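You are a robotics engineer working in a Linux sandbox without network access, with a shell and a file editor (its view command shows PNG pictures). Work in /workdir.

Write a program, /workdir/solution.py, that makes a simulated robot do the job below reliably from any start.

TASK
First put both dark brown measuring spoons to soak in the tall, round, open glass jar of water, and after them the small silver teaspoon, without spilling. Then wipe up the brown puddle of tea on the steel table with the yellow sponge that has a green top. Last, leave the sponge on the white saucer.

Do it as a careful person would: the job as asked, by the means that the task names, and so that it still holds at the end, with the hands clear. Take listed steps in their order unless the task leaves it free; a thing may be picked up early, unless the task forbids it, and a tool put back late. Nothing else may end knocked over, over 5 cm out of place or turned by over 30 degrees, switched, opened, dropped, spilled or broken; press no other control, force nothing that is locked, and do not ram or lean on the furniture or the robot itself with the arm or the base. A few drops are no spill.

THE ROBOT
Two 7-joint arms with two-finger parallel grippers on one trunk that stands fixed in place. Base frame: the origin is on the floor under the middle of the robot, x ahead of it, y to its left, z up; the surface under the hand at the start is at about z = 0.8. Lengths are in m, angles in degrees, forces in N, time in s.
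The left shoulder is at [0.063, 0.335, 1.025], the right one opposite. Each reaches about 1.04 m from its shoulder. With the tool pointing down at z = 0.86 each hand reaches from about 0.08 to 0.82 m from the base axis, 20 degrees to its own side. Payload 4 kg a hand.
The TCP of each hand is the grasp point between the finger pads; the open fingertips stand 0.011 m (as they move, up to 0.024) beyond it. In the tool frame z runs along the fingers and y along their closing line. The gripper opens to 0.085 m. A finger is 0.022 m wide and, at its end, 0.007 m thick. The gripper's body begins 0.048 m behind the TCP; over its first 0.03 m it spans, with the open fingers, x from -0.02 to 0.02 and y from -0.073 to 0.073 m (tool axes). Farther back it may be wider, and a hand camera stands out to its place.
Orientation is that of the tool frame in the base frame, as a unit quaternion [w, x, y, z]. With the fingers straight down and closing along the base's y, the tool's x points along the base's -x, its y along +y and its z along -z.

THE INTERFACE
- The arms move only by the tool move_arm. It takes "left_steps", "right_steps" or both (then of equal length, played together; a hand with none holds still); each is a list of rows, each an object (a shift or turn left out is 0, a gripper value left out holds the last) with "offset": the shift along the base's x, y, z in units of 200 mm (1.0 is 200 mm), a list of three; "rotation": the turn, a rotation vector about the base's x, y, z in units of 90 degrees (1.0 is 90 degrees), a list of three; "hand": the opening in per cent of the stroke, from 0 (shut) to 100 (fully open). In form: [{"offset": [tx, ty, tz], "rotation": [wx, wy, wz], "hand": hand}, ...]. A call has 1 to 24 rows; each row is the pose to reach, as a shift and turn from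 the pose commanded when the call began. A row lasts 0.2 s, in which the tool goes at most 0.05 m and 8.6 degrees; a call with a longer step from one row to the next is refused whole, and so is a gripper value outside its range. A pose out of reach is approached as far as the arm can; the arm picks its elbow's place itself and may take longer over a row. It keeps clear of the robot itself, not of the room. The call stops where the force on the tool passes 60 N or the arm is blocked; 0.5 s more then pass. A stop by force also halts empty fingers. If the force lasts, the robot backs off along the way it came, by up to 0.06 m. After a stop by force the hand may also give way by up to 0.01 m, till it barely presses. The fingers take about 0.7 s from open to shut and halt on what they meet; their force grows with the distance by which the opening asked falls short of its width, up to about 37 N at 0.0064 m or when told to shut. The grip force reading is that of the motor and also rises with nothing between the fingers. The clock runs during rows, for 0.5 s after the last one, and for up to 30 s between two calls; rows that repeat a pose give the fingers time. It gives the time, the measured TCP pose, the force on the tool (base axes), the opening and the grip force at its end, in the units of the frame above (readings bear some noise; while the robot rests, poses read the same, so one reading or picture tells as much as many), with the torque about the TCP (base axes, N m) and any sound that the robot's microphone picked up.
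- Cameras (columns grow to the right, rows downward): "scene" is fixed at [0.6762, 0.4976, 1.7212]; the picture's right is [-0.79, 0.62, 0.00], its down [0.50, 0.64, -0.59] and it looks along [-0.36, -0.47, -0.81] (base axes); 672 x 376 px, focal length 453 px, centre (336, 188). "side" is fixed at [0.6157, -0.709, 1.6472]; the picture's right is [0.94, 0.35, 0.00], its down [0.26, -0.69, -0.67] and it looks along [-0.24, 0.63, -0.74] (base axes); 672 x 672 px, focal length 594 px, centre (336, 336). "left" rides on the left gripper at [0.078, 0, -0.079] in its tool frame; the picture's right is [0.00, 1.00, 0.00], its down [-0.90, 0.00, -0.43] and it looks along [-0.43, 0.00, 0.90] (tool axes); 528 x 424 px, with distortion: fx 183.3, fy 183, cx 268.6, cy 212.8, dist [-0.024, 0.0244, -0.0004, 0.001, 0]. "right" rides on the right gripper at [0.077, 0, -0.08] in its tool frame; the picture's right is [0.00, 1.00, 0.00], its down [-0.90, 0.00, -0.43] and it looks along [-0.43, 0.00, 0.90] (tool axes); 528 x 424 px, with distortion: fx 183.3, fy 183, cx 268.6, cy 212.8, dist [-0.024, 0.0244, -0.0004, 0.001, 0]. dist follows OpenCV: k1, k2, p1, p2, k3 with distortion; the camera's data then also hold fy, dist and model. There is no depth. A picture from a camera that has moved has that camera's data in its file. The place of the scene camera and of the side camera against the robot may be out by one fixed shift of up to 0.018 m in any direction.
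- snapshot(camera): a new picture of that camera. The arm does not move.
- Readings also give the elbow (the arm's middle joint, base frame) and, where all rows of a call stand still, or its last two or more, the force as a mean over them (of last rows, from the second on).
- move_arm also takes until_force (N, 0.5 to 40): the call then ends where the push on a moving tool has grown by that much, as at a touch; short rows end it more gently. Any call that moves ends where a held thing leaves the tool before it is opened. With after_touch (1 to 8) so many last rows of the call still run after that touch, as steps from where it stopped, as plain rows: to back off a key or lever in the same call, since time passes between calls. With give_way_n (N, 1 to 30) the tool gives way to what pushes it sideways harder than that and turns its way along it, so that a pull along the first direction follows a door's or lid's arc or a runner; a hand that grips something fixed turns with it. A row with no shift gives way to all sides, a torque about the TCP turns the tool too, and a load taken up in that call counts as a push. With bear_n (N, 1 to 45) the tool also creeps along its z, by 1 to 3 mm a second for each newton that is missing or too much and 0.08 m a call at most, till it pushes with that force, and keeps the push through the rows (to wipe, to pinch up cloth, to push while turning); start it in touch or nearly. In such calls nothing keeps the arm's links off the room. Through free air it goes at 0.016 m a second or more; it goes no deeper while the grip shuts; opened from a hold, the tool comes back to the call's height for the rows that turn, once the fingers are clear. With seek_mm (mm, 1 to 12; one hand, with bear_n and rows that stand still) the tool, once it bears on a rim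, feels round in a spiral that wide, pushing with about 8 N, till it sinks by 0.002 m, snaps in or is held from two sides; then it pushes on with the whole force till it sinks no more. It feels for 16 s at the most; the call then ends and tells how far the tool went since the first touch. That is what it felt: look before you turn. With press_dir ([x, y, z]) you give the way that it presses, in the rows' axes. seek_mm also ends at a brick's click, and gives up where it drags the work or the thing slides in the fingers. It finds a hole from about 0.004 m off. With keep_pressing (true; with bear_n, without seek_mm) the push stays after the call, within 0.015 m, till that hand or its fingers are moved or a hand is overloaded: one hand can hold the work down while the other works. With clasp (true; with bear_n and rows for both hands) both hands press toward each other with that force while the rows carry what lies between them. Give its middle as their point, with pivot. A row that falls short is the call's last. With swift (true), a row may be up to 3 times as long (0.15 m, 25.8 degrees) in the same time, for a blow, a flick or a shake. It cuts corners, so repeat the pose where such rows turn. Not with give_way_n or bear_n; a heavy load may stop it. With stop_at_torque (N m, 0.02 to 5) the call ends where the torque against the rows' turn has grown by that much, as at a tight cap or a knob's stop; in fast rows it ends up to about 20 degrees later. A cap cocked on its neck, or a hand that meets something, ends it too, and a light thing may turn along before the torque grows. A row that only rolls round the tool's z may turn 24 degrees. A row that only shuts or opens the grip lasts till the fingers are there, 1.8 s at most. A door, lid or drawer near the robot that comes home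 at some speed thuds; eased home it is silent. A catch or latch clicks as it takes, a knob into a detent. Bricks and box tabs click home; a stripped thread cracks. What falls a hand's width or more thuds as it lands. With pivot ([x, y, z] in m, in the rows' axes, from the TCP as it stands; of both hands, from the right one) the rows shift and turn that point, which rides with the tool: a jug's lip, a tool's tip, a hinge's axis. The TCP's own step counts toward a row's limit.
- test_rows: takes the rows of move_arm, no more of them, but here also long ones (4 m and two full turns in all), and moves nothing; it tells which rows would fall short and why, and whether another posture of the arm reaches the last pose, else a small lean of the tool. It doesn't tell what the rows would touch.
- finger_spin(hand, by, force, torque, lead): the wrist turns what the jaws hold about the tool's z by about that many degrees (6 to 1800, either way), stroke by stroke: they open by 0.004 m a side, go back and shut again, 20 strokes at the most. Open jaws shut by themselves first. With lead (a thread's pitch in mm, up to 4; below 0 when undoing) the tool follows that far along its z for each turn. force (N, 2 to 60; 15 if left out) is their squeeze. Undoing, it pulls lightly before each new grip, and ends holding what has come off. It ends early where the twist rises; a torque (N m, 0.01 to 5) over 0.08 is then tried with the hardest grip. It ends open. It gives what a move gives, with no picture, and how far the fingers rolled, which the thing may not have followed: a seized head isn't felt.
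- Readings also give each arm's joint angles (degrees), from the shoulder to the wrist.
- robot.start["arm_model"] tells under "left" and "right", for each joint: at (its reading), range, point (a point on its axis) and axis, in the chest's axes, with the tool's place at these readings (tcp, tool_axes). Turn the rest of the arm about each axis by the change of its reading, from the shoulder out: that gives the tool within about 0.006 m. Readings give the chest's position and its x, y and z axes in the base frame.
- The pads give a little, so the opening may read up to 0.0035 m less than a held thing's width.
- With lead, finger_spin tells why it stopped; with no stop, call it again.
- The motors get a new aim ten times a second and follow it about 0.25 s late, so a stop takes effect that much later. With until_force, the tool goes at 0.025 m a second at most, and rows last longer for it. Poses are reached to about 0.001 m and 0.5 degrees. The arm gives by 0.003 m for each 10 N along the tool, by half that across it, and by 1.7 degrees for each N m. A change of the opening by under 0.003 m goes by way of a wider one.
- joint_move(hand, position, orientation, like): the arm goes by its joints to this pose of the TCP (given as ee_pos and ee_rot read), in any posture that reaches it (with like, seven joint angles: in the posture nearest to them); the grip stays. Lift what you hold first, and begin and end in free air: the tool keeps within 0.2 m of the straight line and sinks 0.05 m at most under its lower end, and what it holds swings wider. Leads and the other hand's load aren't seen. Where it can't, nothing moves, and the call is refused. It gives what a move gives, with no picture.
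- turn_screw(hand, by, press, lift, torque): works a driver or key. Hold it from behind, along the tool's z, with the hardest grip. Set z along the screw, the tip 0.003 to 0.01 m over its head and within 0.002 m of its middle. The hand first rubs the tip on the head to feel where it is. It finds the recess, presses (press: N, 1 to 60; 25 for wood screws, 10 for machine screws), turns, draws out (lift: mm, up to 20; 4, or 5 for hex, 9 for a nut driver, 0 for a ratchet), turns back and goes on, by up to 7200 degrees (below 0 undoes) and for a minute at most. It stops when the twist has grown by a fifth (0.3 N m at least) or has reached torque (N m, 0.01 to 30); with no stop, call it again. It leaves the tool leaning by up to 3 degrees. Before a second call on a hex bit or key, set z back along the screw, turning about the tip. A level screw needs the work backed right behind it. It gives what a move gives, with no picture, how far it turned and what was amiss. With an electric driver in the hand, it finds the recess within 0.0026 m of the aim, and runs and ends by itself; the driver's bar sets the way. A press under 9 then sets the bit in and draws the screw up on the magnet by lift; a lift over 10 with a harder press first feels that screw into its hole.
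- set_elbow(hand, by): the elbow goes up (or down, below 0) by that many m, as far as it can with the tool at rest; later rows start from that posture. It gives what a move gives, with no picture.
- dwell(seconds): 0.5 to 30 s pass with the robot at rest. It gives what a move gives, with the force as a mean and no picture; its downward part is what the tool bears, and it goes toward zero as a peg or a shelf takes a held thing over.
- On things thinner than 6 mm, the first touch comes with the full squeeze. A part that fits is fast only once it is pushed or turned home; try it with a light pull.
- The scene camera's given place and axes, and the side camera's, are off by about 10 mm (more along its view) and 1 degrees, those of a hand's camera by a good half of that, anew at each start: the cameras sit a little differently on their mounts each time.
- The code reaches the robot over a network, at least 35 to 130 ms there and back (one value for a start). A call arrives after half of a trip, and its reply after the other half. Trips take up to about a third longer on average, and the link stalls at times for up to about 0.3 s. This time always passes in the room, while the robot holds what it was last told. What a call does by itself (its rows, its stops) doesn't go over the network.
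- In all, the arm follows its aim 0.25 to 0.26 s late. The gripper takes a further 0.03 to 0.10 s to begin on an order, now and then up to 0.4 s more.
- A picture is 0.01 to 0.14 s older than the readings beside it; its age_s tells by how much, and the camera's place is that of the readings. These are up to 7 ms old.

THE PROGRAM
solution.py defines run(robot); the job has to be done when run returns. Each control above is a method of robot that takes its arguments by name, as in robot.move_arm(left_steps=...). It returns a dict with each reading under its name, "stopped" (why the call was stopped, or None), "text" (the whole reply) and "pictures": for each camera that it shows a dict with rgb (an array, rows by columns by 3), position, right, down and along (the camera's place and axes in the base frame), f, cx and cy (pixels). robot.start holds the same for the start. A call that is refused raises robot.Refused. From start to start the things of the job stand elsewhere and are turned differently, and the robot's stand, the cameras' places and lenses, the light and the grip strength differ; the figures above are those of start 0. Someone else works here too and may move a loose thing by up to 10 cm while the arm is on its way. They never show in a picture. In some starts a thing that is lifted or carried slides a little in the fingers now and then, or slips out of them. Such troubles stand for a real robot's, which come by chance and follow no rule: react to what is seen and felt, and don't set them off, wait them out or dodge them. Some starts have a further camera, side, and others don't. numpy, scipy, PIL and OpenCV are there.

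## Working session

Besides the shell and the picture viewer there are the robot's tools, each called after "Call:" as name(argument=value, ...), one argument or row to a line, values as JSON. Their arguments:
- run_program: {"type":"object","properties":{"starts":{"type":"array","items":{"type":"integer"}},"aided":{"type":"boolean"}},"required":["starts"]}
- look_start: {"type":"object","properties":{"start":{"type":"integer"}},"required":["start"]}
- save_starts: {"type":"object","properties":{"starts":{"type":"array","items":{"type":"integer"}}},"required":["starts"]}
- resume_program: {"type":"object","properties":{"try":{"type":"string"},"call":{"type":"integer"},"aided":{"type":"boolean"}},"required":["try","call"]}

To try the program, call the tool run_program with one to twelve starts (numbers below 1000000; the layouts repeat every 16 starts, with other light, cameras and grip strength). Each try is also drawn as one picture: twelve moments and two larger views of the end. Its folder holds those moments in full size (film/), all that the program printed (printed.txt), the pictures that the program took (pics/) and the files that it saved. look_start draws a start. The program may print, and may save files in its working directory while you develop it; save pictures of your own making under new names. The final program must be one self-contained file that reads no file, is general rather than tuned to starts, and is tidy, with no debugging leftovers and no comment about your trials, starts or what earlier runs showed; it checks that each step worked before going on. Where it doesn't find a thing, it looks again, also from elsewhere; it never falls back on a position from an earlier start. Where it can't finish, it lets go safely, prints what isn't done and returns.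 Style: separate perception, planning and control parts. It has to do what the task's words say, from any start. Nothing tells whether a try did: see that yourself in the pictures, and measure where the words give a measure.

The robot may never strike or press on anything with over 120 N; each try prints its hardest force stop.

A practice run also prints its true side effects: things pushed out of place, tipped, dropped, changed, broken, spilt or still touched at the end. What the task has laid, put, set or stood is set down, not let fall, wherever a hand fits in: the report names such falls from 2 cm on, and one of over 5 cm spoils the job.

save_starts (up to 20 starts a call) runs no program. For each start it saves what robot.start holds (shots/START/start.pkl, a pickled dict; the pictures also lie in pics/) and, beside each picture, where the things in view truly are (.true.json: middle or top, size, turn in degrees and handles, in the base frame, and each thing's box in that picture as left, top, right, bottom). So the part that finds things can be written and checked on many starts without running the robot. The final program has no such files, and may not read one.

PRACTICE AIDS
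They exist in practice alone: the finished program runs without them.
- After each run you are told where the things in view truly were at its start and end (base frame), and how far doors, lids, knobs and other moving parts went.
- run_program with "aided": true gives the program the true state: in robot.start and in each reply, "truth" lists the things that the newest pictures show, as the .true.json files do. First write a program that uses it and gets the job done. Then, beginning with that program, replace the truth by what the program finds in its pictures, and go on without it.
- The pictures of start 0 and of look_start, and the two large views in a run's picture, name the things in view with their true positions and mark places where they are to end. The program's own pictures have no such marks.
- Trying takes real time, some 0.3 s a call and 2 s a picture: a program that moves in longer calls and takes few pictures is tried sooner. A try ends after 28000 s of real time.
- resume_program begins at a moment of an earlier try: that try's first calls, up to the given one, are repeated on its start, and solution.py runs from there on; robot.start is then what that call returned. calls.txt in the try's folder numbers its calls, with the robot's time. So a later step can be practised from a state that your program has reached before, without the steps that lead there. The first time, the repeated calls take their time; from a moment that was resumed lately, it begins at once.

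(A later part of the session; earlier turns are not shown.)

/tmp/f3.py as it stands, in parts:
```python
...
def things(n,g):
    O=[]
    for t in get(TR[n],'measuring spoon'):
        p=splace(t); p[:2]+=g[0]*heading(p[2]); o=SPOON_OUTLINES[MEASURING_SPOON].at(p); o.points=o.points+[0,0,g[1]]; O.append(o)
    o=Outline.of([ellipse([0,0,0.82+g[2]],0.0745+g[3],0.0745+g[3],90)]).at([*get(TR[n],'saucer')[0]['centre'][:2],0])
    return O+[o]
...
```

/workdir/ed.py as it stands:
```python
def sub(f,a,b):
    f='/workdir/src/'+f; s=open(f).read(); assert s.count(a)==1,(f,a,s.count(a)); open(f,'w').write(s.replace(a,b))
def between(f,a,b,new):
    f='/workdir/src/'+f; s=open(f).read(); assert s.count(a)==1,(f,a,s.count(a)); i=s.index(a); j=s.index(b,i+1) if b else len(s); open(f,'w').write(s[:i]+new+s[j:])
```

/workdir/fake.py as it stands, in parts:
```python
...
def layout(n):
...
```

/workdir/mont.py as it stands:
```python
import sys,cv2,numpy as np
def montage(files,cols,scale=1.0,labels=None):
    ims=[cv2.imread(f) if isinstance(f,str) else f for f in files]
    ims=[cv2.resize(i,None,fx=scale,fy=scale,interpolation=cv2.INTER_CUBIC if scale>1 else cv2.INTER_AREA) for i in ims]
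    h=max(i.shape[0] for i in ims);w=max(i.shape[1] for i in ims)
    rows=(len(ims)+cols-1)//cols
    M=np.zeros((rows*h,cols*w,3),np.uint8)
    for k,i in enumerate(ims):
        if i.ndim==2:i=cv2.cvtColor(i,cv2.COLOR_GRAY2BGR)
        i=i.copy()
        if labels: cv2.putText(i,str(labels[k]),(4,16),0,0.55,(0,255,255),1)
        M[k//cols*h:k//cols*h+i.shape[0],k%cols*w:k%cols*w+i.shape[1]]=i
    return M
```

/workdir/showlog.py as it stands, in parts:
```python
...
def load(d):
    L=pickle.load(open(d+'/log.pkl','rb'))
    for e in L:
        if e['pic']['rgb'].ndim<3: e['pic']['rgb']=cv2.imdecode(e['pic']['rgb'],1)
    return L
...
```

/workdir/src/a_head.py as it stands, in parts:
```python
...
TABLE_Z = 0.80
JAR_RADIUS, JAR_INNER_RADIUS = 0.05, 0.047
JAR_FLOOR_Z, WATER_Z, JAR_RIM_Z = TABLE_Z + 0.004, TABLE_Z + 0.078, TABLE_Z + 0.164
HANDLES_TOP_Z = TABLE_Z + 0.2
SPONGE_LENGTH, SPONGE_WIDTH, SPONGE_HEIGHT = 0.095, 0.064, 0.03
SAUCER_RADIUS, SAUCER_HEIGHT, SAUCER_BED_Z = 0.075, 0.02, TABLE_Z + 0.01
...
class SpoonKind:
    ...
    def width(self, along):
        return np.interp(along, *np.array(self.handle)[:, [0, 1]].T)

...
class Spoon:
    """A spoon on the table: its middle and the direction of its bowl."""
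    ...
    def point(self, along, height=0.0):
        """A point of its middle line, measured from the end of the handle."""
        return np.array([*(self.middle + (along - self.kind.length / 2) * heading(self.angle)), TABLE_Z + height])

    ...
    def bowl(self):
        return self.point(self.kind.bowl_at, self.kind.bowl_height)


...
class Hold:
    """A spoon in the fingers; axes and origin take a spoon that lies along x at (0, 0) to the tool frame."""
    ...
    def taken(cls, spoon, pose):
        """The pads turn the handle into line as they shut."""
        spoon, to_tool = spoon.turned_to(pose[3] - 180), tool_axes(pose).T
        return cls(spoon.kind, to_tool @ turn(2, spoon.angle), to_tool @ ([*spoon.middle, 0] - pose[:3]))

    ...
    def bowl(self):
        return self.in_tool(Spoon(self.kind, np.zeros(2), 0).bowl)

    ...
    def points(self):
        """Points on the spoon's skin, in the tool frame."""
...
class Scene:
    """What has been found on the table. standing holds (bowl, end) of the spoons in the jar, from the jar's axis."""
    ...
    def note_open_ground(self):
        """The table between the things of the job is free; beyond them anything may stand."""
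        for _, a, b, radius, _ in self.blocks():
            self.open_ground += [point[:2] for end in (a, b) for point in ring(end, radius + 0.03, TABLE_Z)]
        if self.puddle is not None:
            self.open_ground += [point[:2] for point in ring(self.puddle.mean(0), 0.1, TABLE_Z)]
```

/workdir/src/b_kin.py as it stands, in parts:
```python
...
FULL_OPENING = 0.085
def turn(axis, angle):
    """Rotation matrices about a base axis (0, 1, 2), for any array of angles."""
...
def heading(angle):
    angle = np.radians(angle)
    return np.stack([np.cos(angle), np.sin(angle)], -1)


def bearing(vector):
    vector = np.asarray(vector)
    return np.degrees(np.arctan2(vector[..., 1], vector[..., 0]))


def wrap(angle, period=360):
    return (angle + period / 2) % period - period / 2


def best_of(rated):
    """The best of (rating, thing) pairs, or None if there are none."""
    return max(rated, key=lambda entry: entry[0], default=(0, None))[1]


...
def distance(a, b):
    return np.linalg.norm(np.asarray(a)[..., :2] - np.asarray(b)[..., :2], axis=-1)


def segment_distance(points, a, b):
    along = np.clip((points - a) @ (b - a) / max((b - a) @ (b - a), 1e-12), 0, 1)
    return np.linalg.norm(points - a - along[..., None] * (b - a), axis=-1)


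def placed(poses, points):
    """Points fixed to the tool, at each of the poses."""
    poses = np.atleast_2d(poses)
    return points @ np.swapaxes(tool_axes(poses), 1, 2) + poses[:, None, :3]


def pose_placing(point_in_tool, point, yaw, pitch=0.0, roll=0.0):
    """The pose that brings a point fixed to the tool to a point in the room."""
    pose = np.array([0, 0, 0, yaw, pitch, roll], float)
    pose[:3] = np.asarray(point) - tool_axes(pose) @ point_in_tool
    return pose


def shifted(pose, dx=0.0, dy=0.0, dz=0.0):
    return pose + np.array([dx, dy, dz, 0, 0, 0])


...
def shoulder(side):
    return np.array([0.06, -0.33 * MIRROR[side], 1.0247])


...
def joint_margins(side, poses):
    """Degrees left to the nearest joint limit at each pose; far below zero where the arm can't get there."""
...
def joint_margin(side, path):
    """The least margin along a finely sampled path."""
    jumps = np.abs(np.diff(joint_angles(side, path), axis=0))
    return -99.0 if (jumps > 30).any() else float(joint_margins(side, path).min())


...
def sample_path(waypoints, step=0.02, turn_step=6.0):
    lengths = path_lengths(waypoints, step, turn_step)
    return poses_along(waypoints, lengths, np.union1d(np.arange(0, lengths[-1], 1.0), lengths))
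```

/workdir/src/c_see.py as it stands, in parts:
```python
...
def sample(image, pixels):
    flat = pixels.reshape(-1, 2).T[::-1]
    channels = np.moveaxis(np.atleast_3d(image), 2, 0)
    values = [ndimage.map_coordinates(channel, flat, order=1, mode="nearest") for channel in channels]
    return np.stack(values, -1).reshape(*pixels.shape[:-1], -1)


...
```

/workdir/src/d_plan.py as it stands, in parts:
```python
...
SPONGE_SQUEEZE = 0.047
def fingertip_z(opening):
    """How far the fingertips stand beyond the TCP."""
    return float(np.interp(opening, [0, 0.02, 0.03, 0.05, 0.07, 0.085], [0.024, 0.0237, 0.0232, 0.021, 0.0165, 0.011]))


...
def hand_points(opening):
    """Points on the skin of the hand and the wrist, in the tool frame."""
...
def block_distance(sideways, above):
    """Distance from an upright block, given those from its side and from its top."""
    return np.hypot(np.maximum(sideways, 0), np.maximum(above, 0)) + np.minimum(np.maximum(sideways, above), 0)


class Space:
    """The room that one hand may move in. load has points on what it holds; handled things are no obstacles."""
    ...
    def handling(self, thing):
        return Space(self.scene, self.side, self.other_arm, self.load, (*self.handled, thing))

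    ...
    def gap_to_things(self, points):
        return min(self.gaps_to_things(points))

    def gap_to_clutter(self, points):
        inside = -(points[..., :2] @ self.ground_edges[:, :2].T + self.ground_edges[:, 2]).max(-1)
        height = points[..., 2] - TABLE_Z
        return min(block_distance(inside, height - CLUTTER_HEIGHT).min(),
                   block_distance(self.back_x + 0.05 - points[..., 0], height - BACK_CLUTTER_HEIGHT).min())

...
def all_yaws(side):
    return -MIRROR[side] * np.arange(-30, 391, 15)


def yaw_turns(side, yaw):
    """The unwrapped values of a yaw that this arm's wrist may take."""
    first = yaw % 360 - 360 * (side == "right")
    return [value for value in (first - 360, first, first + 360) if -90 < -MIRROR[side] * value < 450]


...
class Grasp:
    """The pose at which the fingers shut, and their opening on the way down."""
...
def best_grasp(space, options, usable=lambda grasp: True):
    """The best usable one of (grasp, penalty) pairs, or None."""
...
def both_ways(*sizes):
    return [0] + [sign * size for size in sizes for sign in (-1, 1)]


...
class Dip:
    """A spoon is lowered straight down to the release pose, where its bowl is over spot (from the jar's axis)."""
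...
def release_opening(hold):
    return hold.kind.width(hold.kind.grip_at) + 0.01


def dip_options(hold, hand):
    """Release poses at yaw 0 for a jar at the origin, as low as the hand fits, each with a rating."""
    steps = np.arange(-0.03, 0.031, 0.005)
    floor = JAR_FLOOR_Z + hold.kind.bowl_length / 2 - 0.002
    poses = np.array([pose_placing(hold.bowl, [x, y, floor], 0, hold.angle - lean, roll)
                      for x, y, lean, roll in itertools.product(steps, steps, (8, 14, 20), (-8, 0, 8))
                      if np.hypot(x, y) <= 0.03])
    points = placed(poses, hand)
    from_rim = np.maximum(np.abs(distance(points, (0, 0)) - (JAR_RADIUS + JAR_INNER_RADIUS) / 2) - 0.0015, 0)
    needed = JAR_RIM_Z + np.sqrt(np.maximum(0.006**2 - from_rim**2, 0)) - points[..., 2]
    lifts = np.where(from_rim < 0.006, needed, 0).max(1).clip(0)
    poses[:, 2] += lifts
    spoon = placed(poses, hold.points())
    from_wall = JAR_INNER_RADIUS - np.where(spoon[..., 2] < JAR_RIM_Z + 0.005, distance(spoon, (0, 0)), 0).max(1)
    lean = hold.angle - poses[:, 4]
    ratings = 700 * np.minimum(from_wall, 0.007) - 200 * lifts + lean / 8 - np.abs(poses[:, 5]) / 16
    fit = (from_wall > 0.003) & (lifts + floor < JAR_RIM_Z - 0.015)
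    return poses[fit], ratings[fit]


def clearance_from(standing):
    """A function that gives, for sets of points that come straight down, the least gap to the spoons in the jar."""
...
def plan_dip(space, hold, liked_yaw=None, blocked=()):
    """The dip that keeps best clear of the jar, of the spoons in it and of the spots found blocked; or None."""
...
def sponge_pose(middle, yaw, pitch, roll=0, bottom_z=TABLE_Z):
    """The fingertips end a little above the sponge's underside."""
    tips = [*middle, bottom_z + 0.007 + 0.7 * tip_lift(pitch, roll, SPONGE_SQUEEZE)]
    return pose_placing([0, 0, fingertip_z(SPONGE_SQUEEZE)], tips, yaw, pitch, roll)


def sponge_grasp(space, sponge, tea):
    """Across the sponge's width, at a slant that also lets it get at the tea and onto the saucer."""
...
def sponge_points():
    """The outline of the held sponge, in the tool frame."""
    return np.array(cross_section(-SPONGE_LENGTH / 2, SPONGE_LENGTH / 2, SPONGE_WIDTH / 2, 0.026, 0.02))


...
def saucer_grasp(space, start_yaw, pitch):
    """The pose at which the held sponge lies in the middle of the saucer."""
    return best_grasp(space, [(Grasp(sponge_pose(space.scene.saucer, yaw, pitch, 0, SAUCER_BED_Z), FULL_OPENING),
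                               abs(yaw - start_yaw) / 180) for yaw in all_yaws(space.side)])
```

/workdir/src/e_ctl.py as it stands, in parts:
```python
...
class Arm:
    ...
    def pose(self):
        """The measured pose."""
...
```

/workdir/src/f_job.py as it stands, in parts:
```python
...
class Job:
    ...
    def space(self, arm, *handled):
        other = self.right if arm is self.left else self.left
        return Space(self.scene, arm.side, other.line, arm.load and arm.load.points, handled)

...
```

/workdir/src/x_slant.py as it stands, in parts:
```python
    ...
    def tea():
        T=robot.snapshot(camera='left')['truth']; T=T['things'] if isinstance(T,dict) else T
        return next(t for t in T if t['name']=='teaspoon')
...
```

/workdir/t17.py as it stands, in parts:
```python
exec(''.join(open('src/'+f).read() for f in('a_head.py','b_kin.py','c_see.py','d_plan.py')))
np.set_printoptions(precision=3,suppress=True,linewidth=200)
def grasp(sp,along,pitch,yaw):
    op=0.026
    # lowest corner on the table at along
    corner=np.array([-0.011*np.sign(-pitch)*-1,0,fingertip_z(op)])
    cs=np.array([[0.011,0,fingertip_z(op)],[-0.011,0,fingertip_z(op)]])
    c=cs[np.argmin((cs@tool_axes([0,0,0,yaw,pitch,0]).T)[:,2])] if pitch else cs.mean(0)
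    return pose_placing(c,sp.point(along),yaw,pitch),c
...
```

```bash
cd /workdir && python - <<'E'
from ed import *
sub('c_see.py',"reshape(*pixels.shape[:-1], -1)","reshape(*pixels.shape[:-1], len(values))")
E
cat > t20.py <<'E'
"""dip planner on recorded true arrangements"""
import pickle,sys,time,numpy as np,fake
M=fake.M; np.set_printoptions(precision=0,suppress=True,linewidth=200)
SETS=pickle.load(open('sets.pkl','rb'))
def hold(kind):
    sp=M.Spoon(kind,np.array([0.4,0.2]),0.); op=kind.width(kind.grip_at)+0.017
    return M.Hold.taken(sp,M.pose_placing([0,0,M.fingertip_z(op)],sp.point(kind.grip_at,0),180))
def one(s):
    d,jar,two,jar1,first=s; n=int(d.split('start')[1])%16; sc=fake.layout(n); sc.note_open_ground(); sc.jar=jar
    other=np.array([M.shoulder('right'),[0.15,-0.4,1.43],[0.45,-0.42,1.44],[0.45,-0.42,1.13]])
    y1=M.bearing(first[0][0]-first[0][1]); R=M.turn(2,-y1)[:2,:2]
    sc.standing=first; h=hold(M.MEASURING_SPOON); sp=M.Space(sc,'left',other,h.points(),(sc.jar,)); t=time.process_time()
    a=M.plan_dip(sp,h); t=time.process_time()-t
    gap=M.clearance_from(first); rel=lambda p,pts:M.placed(p,pts)-[*jar,0]
    o=f"{d[5:]:12} y1 {(y1+180)%360:3.0f} dip2 dyaw {M.wrap(a.release[3]-180-y1):4.0f} lean {h.angle-a.release[4]:3.0f} r{a.release[5]:3.0f} spot {R@a.spot*1000} gs {gap(rel(a.release,h.points()))[0]*1000:3.0f} gh {gap(rel(a.release,M.hand_points(M.release_opening(h))))[0]*1000:3.0f} {t:.1f}s"
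    sc.standing=two; h=hold(M.TEASPOON); a=M.plan_dip(sp,h); gap=M.clearance_from(two)
    pts=rel(a.release,h.points()); pts[...,2]-=pts[...,2].min()-M.JAR_FLOOR_Z
    o+=f" | tea dyaw {M.wrap(a.release[3]-180-y1):4.0f} lean {h.angle-a.release[4]:3.0f} r{a.release[5]:3.0f} spot {R@a.spot*1000} z {a.bowl_z*1000:.0f} bowls {min(M.distance(a.spot,s[0]) for s in two)*1000:3.0f} gs {gap(pts)[0]*1000:3.0f} gh {gap(rel(a.release,M.hand_points(M.release_opening(h))))[0]*1000:3.0f} wall {(M.JAR_INNER_RADIUS-M.distance(pts,(0,0)).max())*1000:.0f}"
    return o
if __name__=='__main__':
    from multiprocessing import Pool
    for o in Pool(2).map(one,SETS): print(o)
E
python t20.py
```

```text
013_start0   y1 323 dip2 dyaw  -53 lean  20 r  8 spot [  3. -29.] gs   6 gh  14 0.8s | tea dyaw    7 lean  14 r  0 spot [-17. -22.] z 922 bowls  24 gs  -0 gh  11 wall -7
013_start1   y1 281 dip2 dyaw  -31 lean  14 r  0 spot [ -2. -22.] gs   1 gh   9 0.7s | tea dyaw  -31 lean  20 r  0 spot [  7. -27.] z 915 bowls  35 gs   1 gh  29 wall 7
013_start2   y1 324 dip2 dyaw  -44 lean  20 r  8 spot [  4. -25.] gs   2 gh  10 0.8s | tea dyaw   -4 lean  20 r  0 spot [30. -2.] z 914 bowls  31 gs   5 gh  16 wall 10
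013_start3   y1 290 dip2 dyaw   40 lean  14 r  0 spot [-1. 25.] gs   5 gh  13 0.7s | tea dyaw   40 lean  20 r  0 spot [-10. -28.] z 924 bowls  41 gs   6 gh  15 wall -21
013_start5   y1 296 dip2 dyaw   14 lean  14 r  0 spot [  8. -13.] gs  -2 gh  11 0.8s | tea dyaw   24 lean  20 r -8 spot [17. 24.] z 919 bowls  22 gs  -4 gh  32 wall 6
013_start6   y1 330 dip2 dyaw  -20 lean   8 r  0 spot [-7. 24.] gs   5 gh  15 0.7s | tea dyaw  -10 lean  20 r  0 spot [  1. -25.] z 924 bowls  33 gs   2 gh  18 wall 1
013_start8   y1 343 dip2 dyaw  -43 lean  20 r  8 spot [  4. -25.] gs   4 gh   9 0.9s | tea dyaw    7 lean  20 r -8 spot [-18. -17.] z 925 bowls  27 gs   0 gh  11 wall -22
013_start9   y1 336 dip2 dyaw  -16 lean   8 r  0 spot [ 1. 21.] gs   3 gh  17 0.7s | tea dyaw   -6 lean  20 r  0 spot [ 7. 19.] z 916 bowls  22 gs  -3 gh  15 wall 4
014_start10  y1 281 dip2 dyaw   19 lean   8 r  0 spot [ -3. -22.] gs   4 gh  16 0.8s | tea dyaw   19 lean  20 r  0 spot [ 3. 22.] z 916 bowls  29 gs  -4 gh  21 wall 8
014_start12  y1 284 dip2 dyaw   26 lean   8 r  0 spot [ -5. -25.] gs   5 gh  17 0.8s | tea dyaw   26 lean  20 r  0 spot [ 5. 25.] z 916 bowls  30 gs  -4 gh  12 wall 9
014_start13  y1 315 dip2 dyaw  -35 lean   8 r  0 spot [-1. 25.] gs   6 gh  23 0.7s | tea dyaw   15 lean  20 r  8 spot [  2. -25.] z 921 bowls  35 gs   6 gh  17 wall -0
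014_start14  y1 290 dip2 dyaw   30 lean   8 r  0 spot [ -3. -25.] gs   5 gh  19 0.7s | tea dyaw   30 lean  20 r  0 spot [ 3. 25.] z 916 bowls  33 gs  -2 gh  25 wall 9
014_start15  y1 299 dip2 dyaw  -29 lean   8 r  0 spot [-3. 25.] gs   4 gh  18 0.8s | tea dyaw    1 lean  14 r  0 spot [-20. -20.] z 922 bowls  27 gs   3 gh   8 wall -7
014_start16  y1 326 dip2 dyaw  -56 lean  20 r  8 spot [  6. -26.] gs   3 gh  20 0.8s | tea dyaw    4 lean  14 r  0 spot [-19. -21.] z 922 bowls  26 gs   1 gh  11 wall -7
014_start17  y1 279 dip2 dyaw  -29 lean   8 r  0 spot [ 1. 22.] gs   6 gh  22 0.7s | tea dyaw  -19 lean  20 r  0 spot [  3. -22.] z 916 bowls  29 gs  -4 gh   9 wall 8
014_start18  y1 322 dip2 dyaw  -42 lean  20 r  8 spot [  5. -25.] gs   2 gh  10 0.7s | tea dyaw    8 lean  20 r  0 spot [ 23. -17.] z 915 bowls  22 gs  -3 gh  28 wall 7
014_start19  y1 291 dip2 dyaw   29 lean   8 r  0 spot [-1. 22.] gs   4 gh  27 0.8s | tea dyaw   19 lean  20 r  0 spot [19. 22.] z 915 bowls  20 gs  -5 gh  31 wall 7
014_start20  y1 278 dip2 dyaw   22 lean  20 r -8 spot [ 2. 22.] gs   4 gh   7 0.7s | tea dyaw   22 lean  14 r  0 spot [  5. -25.] z 922 bowls  31 gs   4 gh   9 wall 2
014_start21  y1 289 dip2 dyaw   31 lean  14 r -8 spot [-2. 22.] gs   5 gh   6 0.7s | tea dyaw    1 lean  20 r  0 spot [-20.  20.] z 924 bowls  32 gs   5 gh   6 wall -18
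014_start23  y1 322 dip2 dyaw    8 lean  14 r  0 spot [ 2. 21.] gs   2 gh  11 0.6s | tea dyaw    8 lean  20 r  0 spot [23. 18.] z 915 bowls  18 gs  -7 gh  32 wall 7
015_start32  y1 327 dip2 dyaw  -57 lean  20 r  8 spot [  5. -26.] gs   4 gh  19 0.7s | tea dyaw    3 lean  20 r  0 spot [ 16. -19.] z 916 bowls  14 gs -10 gh  28 wall 9
015_start33  y1 282 dip2 dyaw  -32 lean   8 r  0 spot [-2. 25.] gs   6 gh  21 0.7s | tea dyaw  -32 lean  20 r  0 spot [  6. -28.] z 915 bowls  27 gs  -6 gh   8 wall 7
015_start35  y1 290 dip2 dyaw   40 lean   8 r  0 spot [  5. -22.] gs   4 gh  26 0.7s | tea dyaw   40 lean  20 r  0 spot [ 2. 28.] z 915 bowls  35 gs  -4 gh  22 wall 7
015_start36  y1 286 dip2 dyaw   24 lean   8 r  0 spot [ -6. -24.] gs   5 gh  16 0.7s | tea dyaw   -6 lean  20 r  0 spot [ 18. -22.] z 915 bowls  25 gs  -5 gh  27 wall 7
015_start37  y1 292 dip2 dyaw   28 lean   8 r  0 spot [ -4. -25.] gs   4 gh  17 0.7s | tea dyaw  -22 lean  20 r  8 spot [-19.  19.] z 925 bowls  23 gs  -3 gh  11 wall -25
015_start38  y1 332 dip2 dyaw  -22 lean   8 r  0 spot [-6. 24.] gs   5 gh  12 0.8s | tea dyaw   -2 lean  20 r  0 spot [ -1. -25.] z 924 bowls  34 gs   4 gh  22 wall -3
015_start39  y1 319 dip2 dyaw   11 lean  14 r  0 spot [ 1. 21.] gs   0 gh  11 0.8s | tea dyaw   11 lean  20 r  0 spot [16. 23.] z 915 bowls  21 gs  -5 gh  16 wall 7
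015_start41  y1 336 dip2 dyaw   -6 lean  14 r  0 spot [ 7. 19.] gs   0 gh  12 0.7s | tea dyaw   -6 lean  20 r  0 spot [12. 19.] z 916 bowls  20 gs  -6 gh  24 wall 8
015_start42  y1 280 dip2 dyaw   20 lean  20 r -8 spot [ 3. 22.] gs   4 gh   9 0.7s | tea dyaw   20 lean  20 r  0 spot [18. 23.] z 915 bowls  19 gs  -5 gh  23 wall 7
015_start43  y1 300 dip2 dyaw  -40 lean  20 r  8 spot [  6. -24.] gs   4 gh   8 0.8s | tea dyaw  -50 lean  20 r  8 spot [-5. 29.] z 925 bowls  37 gs   6 gh  34 wall -27
```

```bash
cd /workdir && cp -r src src_bak4 && python - <<'E'
from ed import *
between('d_plan.py','def dip_options(hold, hand):','def clearance_from','''def dip_options(hold, hand):
    """Poses at yaw 0 that stand the spoon on the floor of a jar at the origin.

    With each go the height by which the hand has to stop short, and a rating.
    """
    steps = np.arange(-0.036, 0.037, 0.004)
    floor = JAR_FLOOR_Z + hold.kind.bowl_length / 2 - 0.002
    poses = np.array([pose_placing(hold.bowl, [x, y, floor], 0, hold.angle - lean, roll)
                      for x, y, lean, roll in itertools.product(steps, steps, (3, 8, 14, 20), (-8, 0, 8))])
    spoon = placed(poses, hold.points())
    from_wall = JAR_INNER_RADIUS - np.where(spoon[..., 2] < JAR_RIM_Z + 0.005, distance(spoon, (0, 0)), 0).max(1)
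    poses, from_wall = poses[from_wall > 0.003], from_wall[from_wall > 0.003]
    points = placed(poses, hand)
    from_rim = np.maximum(np.abs(distance(points, (0, 0)) - (JAR_RADIUS + JAR_INNER_RADIUS) / 2) - 0.0015, 0)
    needed = JAR_RIM_Z + np.sqrt(np.maximum(0.006**2 - from_rim**2, 0)) - points[..., 2]
    lifts = np.where(from_rim < 0.006, needed, 0).max(1).clip(0)
    lean = hold.angle - poses[:, 4]
    ratings = 700 * np.minimum(from_wall, 0.007) - 200 * lifts + np.minimum(lean, 8) / 4 - np.abs(poses[:, 5]) / 8
    fit = lifts + floor < JAR_RIM_Z - 0.015
    return poses[fit], lifts[fit], ratings[fit]


''')
between('d_plan.py','def plan_dip(','def sponge_pose','''def plan_dip(space, hold, liked_yaw=None, blocked=()):
    """The dip that keeps best clear of the jar, of the spoons in it and of the spots found blocked; or None.

    The spoon needs a free way right to the jar's floor, and its handle should not cross the others.
    """
    jar, standing, body = space.scene.jar, space.scene.standing, hand_points(release_opening(hold))
    poses, lifts, ratings = dip_options(hold, body)
    if not len(poses):
        return None
    spoon, handle = placed(poses, hold.points()), placed(poses, np.linspace(hold.end, hold.bowl, 12)[:7]) * [1, 1, 0]
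    poses[:, 2] += lifts
    hand, bowls = placed(poses, body[body[:, 2] > -0.09]), placed(poses, hold.bowl[None])[:, 0]
    gap = clearance_from(standing)
    liked_yaw, pull = (280, 1 / 60) if liked_yaw is None else (liked_yaw, 1 / 12)
    rated = []
    for yaw in np.arange(180, 381, 10):
        about = turn(2, yaw)
        turned = np.column_stack([poses[:, :3] @ about.T + [*jar, 0], poses[:, 3] + yaw, poses[:, 4:]])
        raised = turned + np.outer(HANDLES_TOP_Z + 0.035 - bowls[:, 2], np.eye(6)[2])
        margins = np.minimum(joint_margins(space.side, turned), joint_margins(space.side, raised))
        if margins.max() < 1:
            continue
        spots = (bowls @ about.T)[:, :2]
        total = (ratings + np.minimum(margins, 12) / 4 - pull * abs(yaw - liked_yaw)
                 + 1000 * np.minimum(gap(spoon @ about.T), 0.007) + 1500 * np.minimum(gap(hand @ about.T), 0.006)
                 + 250 * np.minimum(gap(handle @ about.T), 0.02)
                 - sum(600 * np.maximum(0.033 - distance(spots, bowl), 0) for bowl, _ in standing)
                 - sum(600 * np.maximum(0.025 - distance(spots, spot), 0) for spot in blocked))
        best = np.argmax(np.where(margins >= 1, total, -np.inf))
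        dip = Dip(turned[best], spots[best], bowls[best, 2])
        points = placed(dip.release, body)
        if joint_margin(space.side, sample_path([dip.over, dip.release])) > 0 and space.gap_to_things(points) > 0.01:
            rated.append((total[best] + 500 * min(space.gap_to_clutter(points) - 0.01, 0), dip))
    return best_of(rated)


''')
E
python t20.py
```

```text
013_start0   y1 323 dip2 dyaw    7 lean   8 r  0 spot [  3. -24.] gs   2 gh  23 2.0s | tea dyaw  -23 lean   3 r  0 spot [-17.  20.] z 928 bowls  48 gs   2 gh   5 wall 11
013_start1   y1 281 dip2 dyaw  -31 lean   8 r  0 spot [ 0. 23.] gs   1 gh  18 1.8s | tea dyaw    9 lean   8 r  0 spot [ -4. -25.] z 924 bowls  41 gs   7 gh  26 wall 8
013_start2   y1 324 dip2 dyaw   16 lean   8 r  0 spot [ -2. -21.] gs   0 gh  15 1.8s | tea dyaw   16 lean   3 r  0 spot [34. 14.] z 920 bowls  40 gs  14 gh  36 wall 7
013_start3   y1 290 dip2 dyaw   10 lean   8 r  0 spot [ 0. 20.] gs   1 gh  25 1.8s | tea dyaw   40 lean   3 r  0 spot [ -8. -28.] z 928 bowls  40 gs   7 gh  18 wall 8
013_start5   y1 296 dip2 dyaw   24 lean   8 r  0 spot [ -3. -23.] gs   2 gh  16 1.9s | tea dyaw   14 lean   8 r  0 spot [ -1. -29.] z 924 bowls  33 gs   3 gh  27 wall 4
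013_start6   y1 330 dip2 dyaw  -20 lean   8 r  0 spot [-4. 23.] gs   4 gh  16 2.1s | tea dyaw   10 lean   8 r  0 spot [ -3. -29.] z 924 bowls  38 gs   7 gh  27 wall 4
013_start8   y1 343 dip2 dyaw    7 lean   8 r  0 spot [  3. -24.] gs   3 gh  21 1.7s | tea dyaw   -3 lean   3 r  0 spot [-25. -19.] z 928 bowls  33 gs   3 gh  18 wall 5
013_start9   y1 336 dip2 dyaw  -16 lean   8 r  0 spot [-2. 21.] gs   5 gh  15 1.7s | tea dyaw   14 lean   8 r  0 spot [ -1. -29.] z 924 bowls  36 gs   6 gh  29 wall 4
014_start10  y1 281 dip2 dyaw   29 lean   8 r  0 spot [  3. -21.] gs   4 gh  22 1.8s | tea dyaw  -11 lean   8 r  0 spot [-3. 29.] z 924 bowls  38 gs   5 gh  27 wall 4
014_start12  y1 284 dip2 dyaw   26 lean   8 r  0 spot [  2. -21.] gs   3 gh  20 1.8s | tea dyaw  -24 lean   8 r  0 spot [-1. 27.] z 924 bowls  36 gs   6 gh  10 wall 7
014_start13  y1 315 dip2 dyaw  -25 lean   8 r  0 spot [ 1. 22.] gs   1 gh  19 1.6s | tea dyaw   15 lean   8 r  0 spot [ -5. -26.] z 924 bowls  40 gs   7 gh  27 wall 7
014_start14  y1 290 dip2 dyaw   30 lean   8 r  0 spot [ -0. -23.] gs   4 gh  20 1.6s | tea dyaw  -10 lean   8 r  0 spot [-8. 26.] z 924 bowls  42 gs   6 gh  25 wall 7
014_start15  y1 299 dip2 dyaw  -29 lean   8 r  0 spot [-1. 23.] gs   2 gh  19 1.7s | tea dyaw   11 lean   3 r  0 spot [-24. -21.] z 928 bowls  32 gs   3 gh  13 wall 6
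014_start16  y1 326 dip2 dyaw    4 lean   8 r  0 spot [  2. -24.] gs   1 gh  23 1.8s | tea dyaw  -26 lean   3 r  0 spot [-20.  23.] z 928 bowls  51 gs   2 gh   6 wall 8
014_start17  y1 279 dip2 dyaw  -29 lean   8 r  0 spot [-1. 23.] gs   6 gh  21 1.7s | tea dyaw   11 lean   8 r  0 spot [ -3. -29.] z 924 bowls  37 gs   7 gh  19 wall 4
014_start18  y1 322 dip2 dyaw   18 lean   8 r  0 spot [ -1. -21.] gs   0 gh  16 1.6s | tea dyaw   -2 lean   8 r  0 spot [-7. 28.] z 924 bowls  32 gs   2 gh  21 wall 4
014_start19  y1 291 dip2 dyaw    9 lean   8 r  0 spot [ 1. 20.] gs   0 gh  25 1.7s | tea dyaw   39 lean   3 r  0 spot [ -9. -28.] z 928 bowls  40 gs   7 gh  11 wall 8
014_start20  y1 278 dip2 dyaw  -18 lean   8 r  0 spot [-1. 21.] gs   2 gh  18 1.7s | tea dyaw   32 lean   8 r  0 spot [  3. -27.] z 924 bowls  33 gs   6 gh  11 wall 7
014_start21  y1 289 dip2 dyaw   -9 lean   8 r  0 spot [-1. 20.] gs   3 gh  10 1.6s | tea dyaw   21 lean   3 r  0 spot [-20.  18.] z 928 bowls  32 gs   7 gh  26 wall 7
014_start23  y1 322 dip2 dyaw    8 lean   8 r  0 spot [ 1. 20.] gs   2 gh  25 1.7s | tea dyaw   18 lean   8 r  0 spot [  1. -29.] z 924 bowls  33 gs   7 gh  31 wall 4
015_start32  y1 327 dip2 dyaw    3 lean   8 r  0 spot [  1. -24.] gs   2 gh  22 1.8s | tea dyaw  -17 lean   8 r  0 spot [-18.  10.] z 924 bowls  35 gs  -4 gh   7 wall 10
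015_start33  y1 282 dip2 dyaw  -32 lean   8 r  0 spot [ 0. 23.] gs   4 gh  20 1.7s | tea dyaw    8 lean   8 r  0 spot [ -4. -29.] z 924 bowls  36 gs   4 gh  22 wall 4
015_start35  y1 290 dip2 dyaw   40 lean   8 r  0 spot [  4. -23.] gs   5 gh  26 1.7s | tea dyaw  -10 lean   8 r  0 spot [-3. 29.] z 924 bowls  40 gs   7 gh  26 wall 4
015_start36  y1 286 dip2 dyaw   24 lean   8 r  0 spot [  1. -22.] gs   3 gh  20 1.7s | tea dyaw  -26 lean   8 r  0 spot [-0. 27.] z 924 bowls  35 gs   6 gh  29 wall 7
015_start37  y1 292 dip2 dyaw   28 lean   8 r  0 spot [ -1. -23.] gs   3 gh  18 1.6s | tea dyaw   18 lean   3 r  0 spot [-26.  17.] z 928 bowls  30 gs   2 gh  20 wall 4
015_start38  y1 332 dip2 dyaw  -22 lean   8 r  0 spot [-4. 23.] gs   4 gh  13 1.5s | tea dyaw    8 lean   8 r  0 spot [ -0. -28.] z 924 bowls  36 gs   7 gh  32 wall 4
015_start39  y1 319 dip2 dyaw   11 lean   8 r  0 spot [ 0. 20.] gs   0 gh  25 1.5s | tea dyaw   21 lean   8 r  0 spot [  3. -29.] z 924 bowls  33 gs   6 gh   9 wall 4
015_start41  y1 336 dip2 dyaw  -16 lean   8 r  0 spot [-2. 21.] gs   4 gh  18 1.2s | tea dyaw   14 lean   8 r  0 spot [ -1. -29.] z 924 bowls  36 gs   6 gh  29 wall 4
015_start42  y1 280 dip2 dyaw   10 lean   8 r  0 spot [ 0. 20.] gs   1 gh  25 1.7s | tea dyaw   30 lean   3 r  0 spot [ -2. -29.] z 928 bowls  35 gs   6 gh   6 wall 5
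015_start43  y1 300 dip2 dyaw   10 lean   8 r  0 spot [  4. -24.] gs   5 gh  24 1.6s | tea dyaw  -10 lean   8 r  0 spot [-3. 29.] z 924 bowls  36 gs   4 gh  28 wall 4
```

```bash
cd /workdir && python - <<'E'
from ed import *
sub('d_plan.py',"np.minimum(lean, 8) / 4 - np.abs","lean / 8 - np.abs")
E
python t20.py | cut -c1-200; cat t15.py; grep -v truth runs/015_start33/dbg.txt | grep -n -E "wiping_strokes|find_tea_left|find_puddle|SETBACK" | cut -c1-220 | head -20
```

```text
013_start0   y1 323 dip2 dyaw    7 lean   8 r  0 spot [  3. -24.] gs   2 gh  23 1.7s | tea dyaw  -23 lean   3 r  0 spot [-17.  20.] z 928 bowls  48 gs   2 gh   5 wall 11
013_start1   y1 281 dip2 dyaw  -31 lean   8 r  0 spot [ 0. 23.] gs   1 gh  18 1.1s | tea dyaw    9 lean   8 r  0 spot [ -4. -25.] z 924 bowls  41 gs   7 gh  26 wall 8
013_start2   y1 324 dip2 dyaw   16 lean   8 r  0 spot [ -2. -21.] gs   0 gh  15 1.1s | tea dyaw   16 lean   3 r  0 spot [34. 14.] z 920 bowls  40 gs  14 gh  36 wall 7
013_start3   y1 290 dip2 dyaw   10 lean   8 r  0 spot [ 0. 20.] gs   1 gh  25 1.6s | tea dyaw   40 lean   3 r  0 spot [ -8. -28.] z 928 bowls  40 gs   7 gh  18 wall 8
013_start5   y1 296 dip2 dyaw   24 lean   8 r  0 spot [ -3. -23.] gs   2 gh  16 1.4s | tea dyaw   14 lean   8 r  0 spot [ -1. -29.] z 924 bowls  33 gs   3 gh  27 wall 4
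013_start6   y1 330 dip2 dyaw  -20 lean   8 r  0 spot [-4. 23.] gs   4 gh  16 1.5s | tea dyaw   10 lean   8 r  0 spot [ -3. -29.] z 924 bowls  38 gs   7 gh  27 wall 4
013_start8   y1 343 dip2 dyaw    7 lean   8 r  0 spot [  3. -24.] gs   3 gh  21 1.5s | tea dyaw   -3 lean   3 r  0 spot [-25. -19.] z 928 bowls  33 gs   3 gh  18 wall 5
013_start9   y1 336 dip2 dyaw  -16 lean   8 r  0 spot [-2. 21.] gs   5 gh  15 1.3s | tea dyaw   14 lean   8 r  0 spot [ -1. -29.] z 924 bowls  36 gs   6 gh  29 wall 4
014_start10  y1 281 dip2 dyaw   29 lean   8 r  0 spot [  3. -21.] gs   4 gh  22 1.2s | tea dyaw  -11 lean   8 r  0 spot [-3. 29.] z 924 bowls  38 gs   5 gh  27 wall 4
014_start12  y1 284 dip2 dyaw   26 lean   8 r  0 spot [  2. -21.] gs   3 gh  20 1.5s | tea dyaw  -24 lean   8 r  0 spot [-1. 27.] z 924 bowls  36 gs   6 gh  10 wall 7
014_start13  y1 315 dip2 dyaw  -25 lean   8 r  0 spot [ 1. 22.] gs   1 gh  19 1.3s | tea dyaw   15 lean   8 r  0 spot [ -5. -26.] z 924 bowls  40 gs   7 gh  27 wall 7
014_start14  y1 290 dip2 dyaw   30 lean   8 r  0 spot [ -0. -23.] gs   4 gh  20 1.0s | tea dyaw  -10 lean   8 r  0 spot [-8. 26.] z 924 bowls  42 gs   6 gh  25 wall 7
014_start15  y1 299 dip2 dyaw  -29 lean   8 r  0 spot [-1. 23.] gs   2 gh  19 1.4s | tea dyaw   11 lean   3 r  0 spot [-24. -21.] z 928 bowls  32 gs   3 gh  13 wall 6
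014_start16  y1 326 dip2 dyaw    4 lean   8 r  0 spot [  2. -24.] gs   1 gh  23 1.2s | tea dyaw  -26 lean   3 r  0 spot [-20.  23.] z 928 bowls  51 gs   2 gh   6 wall 8
014_start17  y1 279 dip2 dyaw  -29 lean   8 r  0 spot [-1. 23.] gs   6 gh  21 1.2s | tea dyaw   11 lean   8 r  0 spot [ -3. -29.] z 924 bowls  37 gs   7 gh  19 wall 4
014_start18  y1 322 dip2 dyaw   18 lean   8 r  0 spot [ -1. -21.] gs   0 gh  16 1.1s | tea dyaw   -2 lean   8 r  0 spot [-7. 28.] z 924 bowls  32 gs   2 gh  21 wall 4
014_start19  y1 291 dip2 dyaw    9 lean   8 r  0 spot [ 1. 20.] gs   0 gh  25 1.0s | tea dyaw   39 lean   3 r  0 spot [ -9. -28.] z 928 bowls  40 gs   7 gh  11 wall 8
014_start20  y1 278 dip2 dyaw  -18 lean   8 r  0 spot [-1. 21.] gs   2 gh  18 1.5s | tea dyaw   32 lean   8 r  0 spot [  3. -27.] z 924 bowls  33 gs   6 gh  11 wall 7
014_start21  y1 289 dip2 dyaw   21 lean   3 r  0 spot [-11.  17.] gs   1 gh  21 1.2s | tea dyaw   21 lean   3 r  0 spot [-20.  18.] z 928 bowls  32 gs   7 gh  26 wall 7
014_start23  y1 322 dip2 dyaw    8 lean   8 r  0 spot [ 1. 20.] gs   2 gh  25 1.0s | tea dyaw   18 lean   8 r  0 spot [  1. -29.] z 924 bowls  33 gs   7 gh  31 wall 4
015_start32  y1 327 dip2 dyaw    3 lean   8 r  0 spot [  1. -24.] gs   2 gh  22 1.1s | tea dyaw    3 lean   3 r  0 spot [-27. -17.] z 928 bowls  29 gs   1 gh  14 wall 6
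015_start33  y1 282 dip2 dyaw  -32 lean   8 r  0 spot [ 0. 23.] gs   4 gh  20 1.2s | tea dyaw    8 lean   8 r  0 spot [ -4. -29.] z 924 bowls  36 gs   4 gh  22 wall 4
015_start35  y1 290 dip2 dyaw   40 lean   3 r  0 spot [ -8. -22.] gs   6 gh  22 1.6s | tea dyaw  -10 lean   8 r  0 spot [-3. 29.] z 924 bowls  40 gs   7 gh  26 wall 4
015_start36  y1 286 dip2 dyaw   24 lean   8 r  0 spot [  1. -22.] gs   3 gh  20 1.0s | tea dyaw  -26 lean   8 r  0 spot [-0. 27.] z 924 bowls  35 gs   6 gh  29 wall 7
015_start37  y1 292 dip2 dyaw   28 lean   8 r  0 spot [ -1. -23.] gs   3 gh  18 1.4s | tea dyaw   18 lean   3 r  0 spot [-26.  17.] z 928 bowls  30 gs   2 gh  20 wall 4
015_start38  y1 332 dip2 dyaw  -22 lean   8 r  0 spot [-4. 23.] gs   4 gh  13 1.1s | tea dyaw    8 lean   8 r  0 spot [ -0. -28.] z 924 bowls  36 gs   7 gh  32 wall 4
015_start39  y1 319 dip2 dyaw   11 lean   8 r  0 spot [ 0. 20.] gs   0 gh  25 1.3s | tea dyaw   21 lean   8 r  0 spot [  3. -29.] z 924 bowls  33 gs   6 gh   9 wall 4
015_start41  y1 336 dip2 dyaw  -16 lean   8 r  0 spot [-2. 21.] gs   4 gh  18 1.1s | tea dyaw   14 lean   8 r  0 spot [ -1. -29.] z 924 bowls  36 gs   6 gh  29 wall 4
015_start42  y1 280 dip2 dyaw   10 lean   8 r  0 spot [ 0. 20.] gs   1 gh  25 1.4s | tea dyaw   30 lean   3 r  0 spot [ -2. -29.] z 928 bowls  35 gs   6 gh   6 wall 5
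015_start43  y1 300 dip2 dyaw   10 lean   8 r  0 spot [  4. -24.] gs   5 gh  24 1.6s | tea dyaw  -10 lean   8 r  0 spot [-3. 29.] z 924 bowls  36 gs   4 gh  28 wall 4
from pv import *
def flat(v,mid):
    l,sh=v.down_to(1.2).from_above(ground_grid(mid-0.11,mid+0.11),TABLE_Z); im=np.clip(np.exp(l)-12,0,255)[...,::-1]
    im=np.clip(im*120/np.median(im),0,255).astype(np.uint8)
    return cv2.resize(im[:88,:88],None,fx=2,fy=2,interpolation=cv2.INTER_CUBIC)
def one(d):
    L=load(d); idx=[i for i,e in enumerate(L) if e['cam']=='right' and e['tag']=='look_from_both_sides']
    mid=L[idx[-1]]['scene']['puddle'].mean(0); b=[i for i,e in enumerate(L) if e['cam']=='right' and e['tag']=='sweep'][1]
    return [flat(lview(L,b),mid),flat(lview(L,idx[-1]),mid)],f'{d[5:].replace("_start"," ")} x{len(idx)//2}'
R=pmap(one,sorted(sum((glob.glob(a) for a in sys.argv[1:]),[])))
cv2.imwrite('v/a.png',montage(sum((r[0] for r in R),[]),8,1.0,[l for r in R for l in (r[1],'')]))
32:    find_puddle (723, 2) mean [ 0.5887 -0.125 ] (1.1s)
168:    wiping_strokes (7, 6) mean [   0.5872   -0.1231    0.8283 -240.        0.        0.    ] (1.1s)
179:    wiping_strokes (7, 6) mean [   0.5872   -0.1231    0.8283 -240.        0.        0.    ] (1.1s)
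192:    find_tea_left (60, 2) mean [ 0.5667 -0.0861] (0.0s)
193:    wiping_strokes None (1.4s)
194:SETBACK there is no room to wipe
233:    wiping_strokes (7, 6) mean [   0.5872   -0.1231    0.8283 -240.        0.        0.    ] (1.2s)
244:    wiping_strokes (7, 6) mean [   0.5872   -0.1231    0.8283 -240.        0.        0.    ] (1.1s)
258:    find_tea_left (53, 2) mean [ 0.5679 -0.0875] (0.0s)
259:    wiping_strokes None (0.8s)
260:SETBACK there is no room to wipe
298:    wiping_strokes (7, 6) mean [   0.5872   -0.1231    0.8283 -240.        0.        0.    ] (1.1s)
309:    wiping_strokes (7, 6) mean [   0.5872   -0.1231    0.8283 -240.        0.        0.    ] (0.9s)
323:    find_tea_left (51, 2) mean [ 0.5647 -0.0827] (0.0s)
324:    wiping_strokes None (1.3s)
325:SETBACK there is no room to wipe
364:    wiping_strokes (7, 6) mean [   0.5872   -0.1231    0.8283 -240.        0.        0.    ] (1.0s)
375:    wiping_strokes (7, 6) mean [   0.5872   -0.1231    0.8283 -240.        0.        0.    ] (1.2s)
389:    find_tea_left (50, 2) mean [ 0.5615 -0.0792] (0.0s)
390:    wiping_strokes None (1.1s)
```

```bash
cd /workdir && python - <<'E'
from ed import *
between('d_plan.py','def sponge_grasp(','def sponge_points','''def sponge_grasp(space, sponge, tea):
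    """Across the sponge's width, at a slant that also lets it get at the tea and onto the saucer."""
    @functools.cache
    def share_wiped(pitch):
        if space.scene.saucer is not None and saucer_grasp(space.handling(space.scene.saucer), 0, pitch) is None:
            return 0
        strokes = None if tea is None else wiping_strokes(space, tea, 0, pitch)
        return 1 if tea is None else 0 if strokes is None else share_swept(strokes, tea)

    bottom_z = SAUCER_BED_Z + 0.005 if sponge.raised else TABLE_Z
    options = [(Grasp(sponge_pose(sponge.middle, yaw, pitch, roll, bottom_z), FULL_OPENING),
                abs(skew) / 12 + abs(pitch) / 6 + abs(roll) / 4)
               for flip, skew, pitch, roll in itertools.product((0, 180), both_ways(18), both_ways(12, 24), both_ways(8, 16))
               for yaw in yaw_turns(space.side, sponge.angle + flip + skew)]
    grasps = (best_grasp(space, options, lambda grasp: share_wiped(grasp.pose[4]) > least) for least in (0.96, 0.85, 0))
    return next(filter(None, grasps), None)


''')
between('d_plan.py','def wiping_strokes(','def saucer_grasp','''def share_swept(poses, tea):
    """How much of the tea, and of the thin film round it, comes under the sponge."""
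    wet = tea[::1 + len(tea) // 100, None] + 0.015 * heading(np.arange(0, 360, 45))
    middles = placed(poses, sponge_points().mean(0)[None])[:, 0, :2]
    apart = np.abs((wet[..., None, :] - middles) @ turn(2, poses[0, 3])[:2, :2])
    return (apart < [SPONGE_LENGTH / 2, SPONGE_SQUEEZE / 2]).all(-1).any(-1).mean()


def pushed_clear(space, poses, body):
    """The poses, each shifted sideways as far as it takes to get past the things."""
    poses = poses.copy()
    for a, b, radius, top in 3 * space.blocks:
        points = placed(poses, body)
        gaps = block_distance(segment_distance(points[..., :2], a, b) - radius, points[..., 2] - top).min(1)
        poses[:, :2] += np.maximum(0.009 - gaps, 0)[:, None] * heading(bearing(poses[:, :2] - (a + b) / 2))
    return poses


def wiping_strokes(space, tea, start_yaw, pitch):
    """A path that takes the sponge, broadside on, over as much of the tea as it can and back; or None."""
    body = np.vstack([hand_points(SPONGE_WIDTH), sponge_points()])
    rated = []
    for yaw in all_yaws(space.side):
        along, across = tea @ heading(yaw), tea @ heading(yaw + 90)
        low, high = along.min() + 0.027, along.max() - 0.027
        lanes = np.linspace(low, high, 2 + int((high - low) / 0.055)) if high > low else [(low + high) / 2]
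        ends = np.array([across.min() - 0.02, across.max() + 0.02])
        straight = sample_path([sponge_pose(lane * heading(yaw) + end * heading(yaw + 90), yaw, pitch)
                                for i, lane in enumerate(lanes) for end in ends[::(-1) ** i]], 0.015)
        if joint_margins(space.side, straight).max() < 0:
            continue
        stroke = pushed_clear(space, straight, body)
        path = sample_path([shifted(stroke[0], dz=0.05), *stroke])
        margin, points, share = joint_margin(space.side, path), placed(path, body), share_swept(stroke, tea)
        gap = min(space.gap_to_things(points), 0.025 + 0.3 * space.gap_to_clutter(points))
        if margin > 0 and gap > 0.006 and share > 0:
            rating = 150 * share + 200 * min(gap, 0.025) + min(margin, 15) / 5 - abs(yaw - start_yaw) / 120
            rated.append((rating, np.vstack([stroke, stroke[-2::-1]])))
    return best_of(rated)


''')
E
cat > t21.py <<'E'
"""wiping planner on recorded scenes"""
import pickle,sys,time,glob,numpy as np,fake,cv2
from mont import montage
M=fake.M; np.set_printoptions(precision=3,suppress=True,linewidth=200)
def one(d):
    L=pickle.load(open(d+'/log.pkl','rb')); S=[e['scene'] for e in L if e['tag']=='pick_sponge']
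    if not S: return None
    s=S[0]; sc=M.Scene(jar=s['jar'],saucer=s['saucer'],puddle=s['puddle'],open_ground=s['open_ground'])
    other=np.array([M.shoulder('left'),[0.15,0.4,1.43],[0.45,0.42,1.44],[0.45,0.42,1.13]])
    sp=M.Space(sc,'right',other,None,()); t=time.process_time(); p=M.wiping_strokes(sp,sc.puddle,-180,0); t=time.process_time()-t
    im=np.full((300,300,3),255,np.uint8); c=sc.puddle.mean(0); P=lambda q:np.round((np.asarray(q)[...,:2]-c)*[1000,-1000]+150).astype(int)
    for q in p: cv2.fillConvexPoly(im,cv2.convexHull(P(M.placed(q,M.sponge_points())[0])),(150,255,255))
    for q in P(sc.puddle): cv2.circle(im,tuple(q.tolist()),1,(0,80,160),-1)
    cv2.polylines(im,[P(p)],False,(0,0,0)); cv2.circle(im,tuple(P(sc.jar).tolist()),50,(255,0,0)); cv2.circle(im,tuple(P(sc.saucer).tolist()),75,(90,90,90))
    body=np.vstack([M.hand_points(M.SPONGE_WIDTH),M.sponge_points()]); pts=M.placed(p,body)
    return im,d[5:],f"{d[5:]} yaw {p[0,3]:.0f} share {M.share_swept(p,sc.puddle):.3f} gap {sp.gap_to_things(pts):.3f} clutter {sp.gap_to_clutter(pts):.3f} margin {M.joint_margin('right',p):.0f} jar {M.distance(sc.jar,c):.3f} saucer {M.distance(sc.saucer,c):.3f} n {len(p)} {t:.1f}s"
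if __name__=='__main__':
    from multiprocessing import Pool
    R=[r for r in Pool(2).map(one,sorted(sum((glob.glob(a) for a in sys.argv[1:]),[]))) if r]
    for r in R: print(r[2])
    cv2.imwrite('v/a.png',montage([r[0] for r in R],6,0.7,[r[1] for r in R]))
E
python t21.py 'runs/014_*' 'runs/015_*'
```

```text
014_start10 yaw -180 share 1.000 gap 0.026 clutter 0.010 margin 39 jar 0.215 saucer 0.301 n 39 1.4s
014_start12 yaw -255 share 1.000 gap 0.033 clutter -0.028 margin 32 jar 0.161 saucer 0.280 n 39 1.4s
014_start13 yaw -180 share 1.000 gap 0.084 clutter 0.008 margin 31 jar 0.431 saucer 0.270 n 41 1.3s
014_start14 yaw -195 share 1.000 gap 0.032 clutter 0.004 margin 36 jar 0.224 saucer 0.298 n 43 1.4s
014_start15 yaw -300 share 1.000 gap 0.021 clutter 0.008 margin 13 jar 0.147 saucer 0.199 n 41 1.3s
014_start16 yaw -195 share 1.000 gap 0.123 clutter 0.007 margin 30 jar 0.323 saucer 0.321 n 43 1.3s
014_start17 yaw -195 share 1.000 gap 0.009 clutter -0.002 margin 30 jar 0.141 saucer 0.371 n 41 1.1s
014_start18 yaw -195 share 1.000 gap 0.170 clutter 0.000 margin 36 jar 0.466 saucer 0.366 n 43 1.0s
014_start19 yaw -195 share 1.000 gap 0.036 clutter -0.024 margin 35 jar 0.410 saucer 0.201 n 43 0.9s
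014_start20 yaw -135 share 0.953 gap 0.009 clutter -0.031 margin 6 jar 0.152 saucer 0.265 n 45 1.2s
014_start21 yaw -195 share 1.000 gap 0.131 clutter 0.004 margin 35 jar 0.472 saucer 0.325 n 41 0.8s
014_start23 yaw -180 share 1.000 gap 0.123 clutter 0.002 margin 31 jar 0.395 saucer 0.309 n 41 0.8s
015_start32 yaw -180 share 1.000 gap 0.089 clutter 0.006 margin 32 jar 0.279 saucer 0.318 n 41 1.0s
015_start33 yaw -225 share 1.000 gap 0.009 clutter -0.029 margin 29 jar 0.137 saucer 0.371 n 41 1.0s
015_start35 yaw -210 share 1.000 gap 0.020 clutter -0.007 margin 33 jar 0.411 saucer 0.203 n 41 1.1s
015_start36 yaw -165 share 0.992 gap 0.009 clutter -0.034 margin 10 jar 0.154 saucer 0.266 n 43 1.4s
015_start37 yaw -195 share 1.000 gap 0.133 clutter 0.003 margin 35 jar 0.472 saucer 0.326 n 41 1.3s
015_start38 yaw -210 share 1.000 gap 0.149 clutter 0.005 margin 29 jar 0.416 saucer 0.348 n 43 1.0s
015_start39 yaw -180 share 1.000 gap 0.121 clutter 0.002 margin 31 jar 0.395 saucer 0.308 n 41 1.0s
015_start40 yaw -165 share 1.000 gap 0.051 clutter 0.010 margin 42 jar 0.505 saucer 0.200 n 41 1.4s
015_start41 yaw -180 share 1.000 gap 0.040 clutter 0.010 margin 33 jar 0.427 saucer 0.218 n 41 1.4s
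015_start42 yaw -180 share 1.000 gap 0.024 clutter 0.010 margin 39 jar 0.215 saucer 0.302 n 41 1.1s
015_start43 yaw -285 share 1.000 gap 0.016 clutter -0.014 margin 32 jar 0.142 saucer 0.162 n 43 1.0s
```

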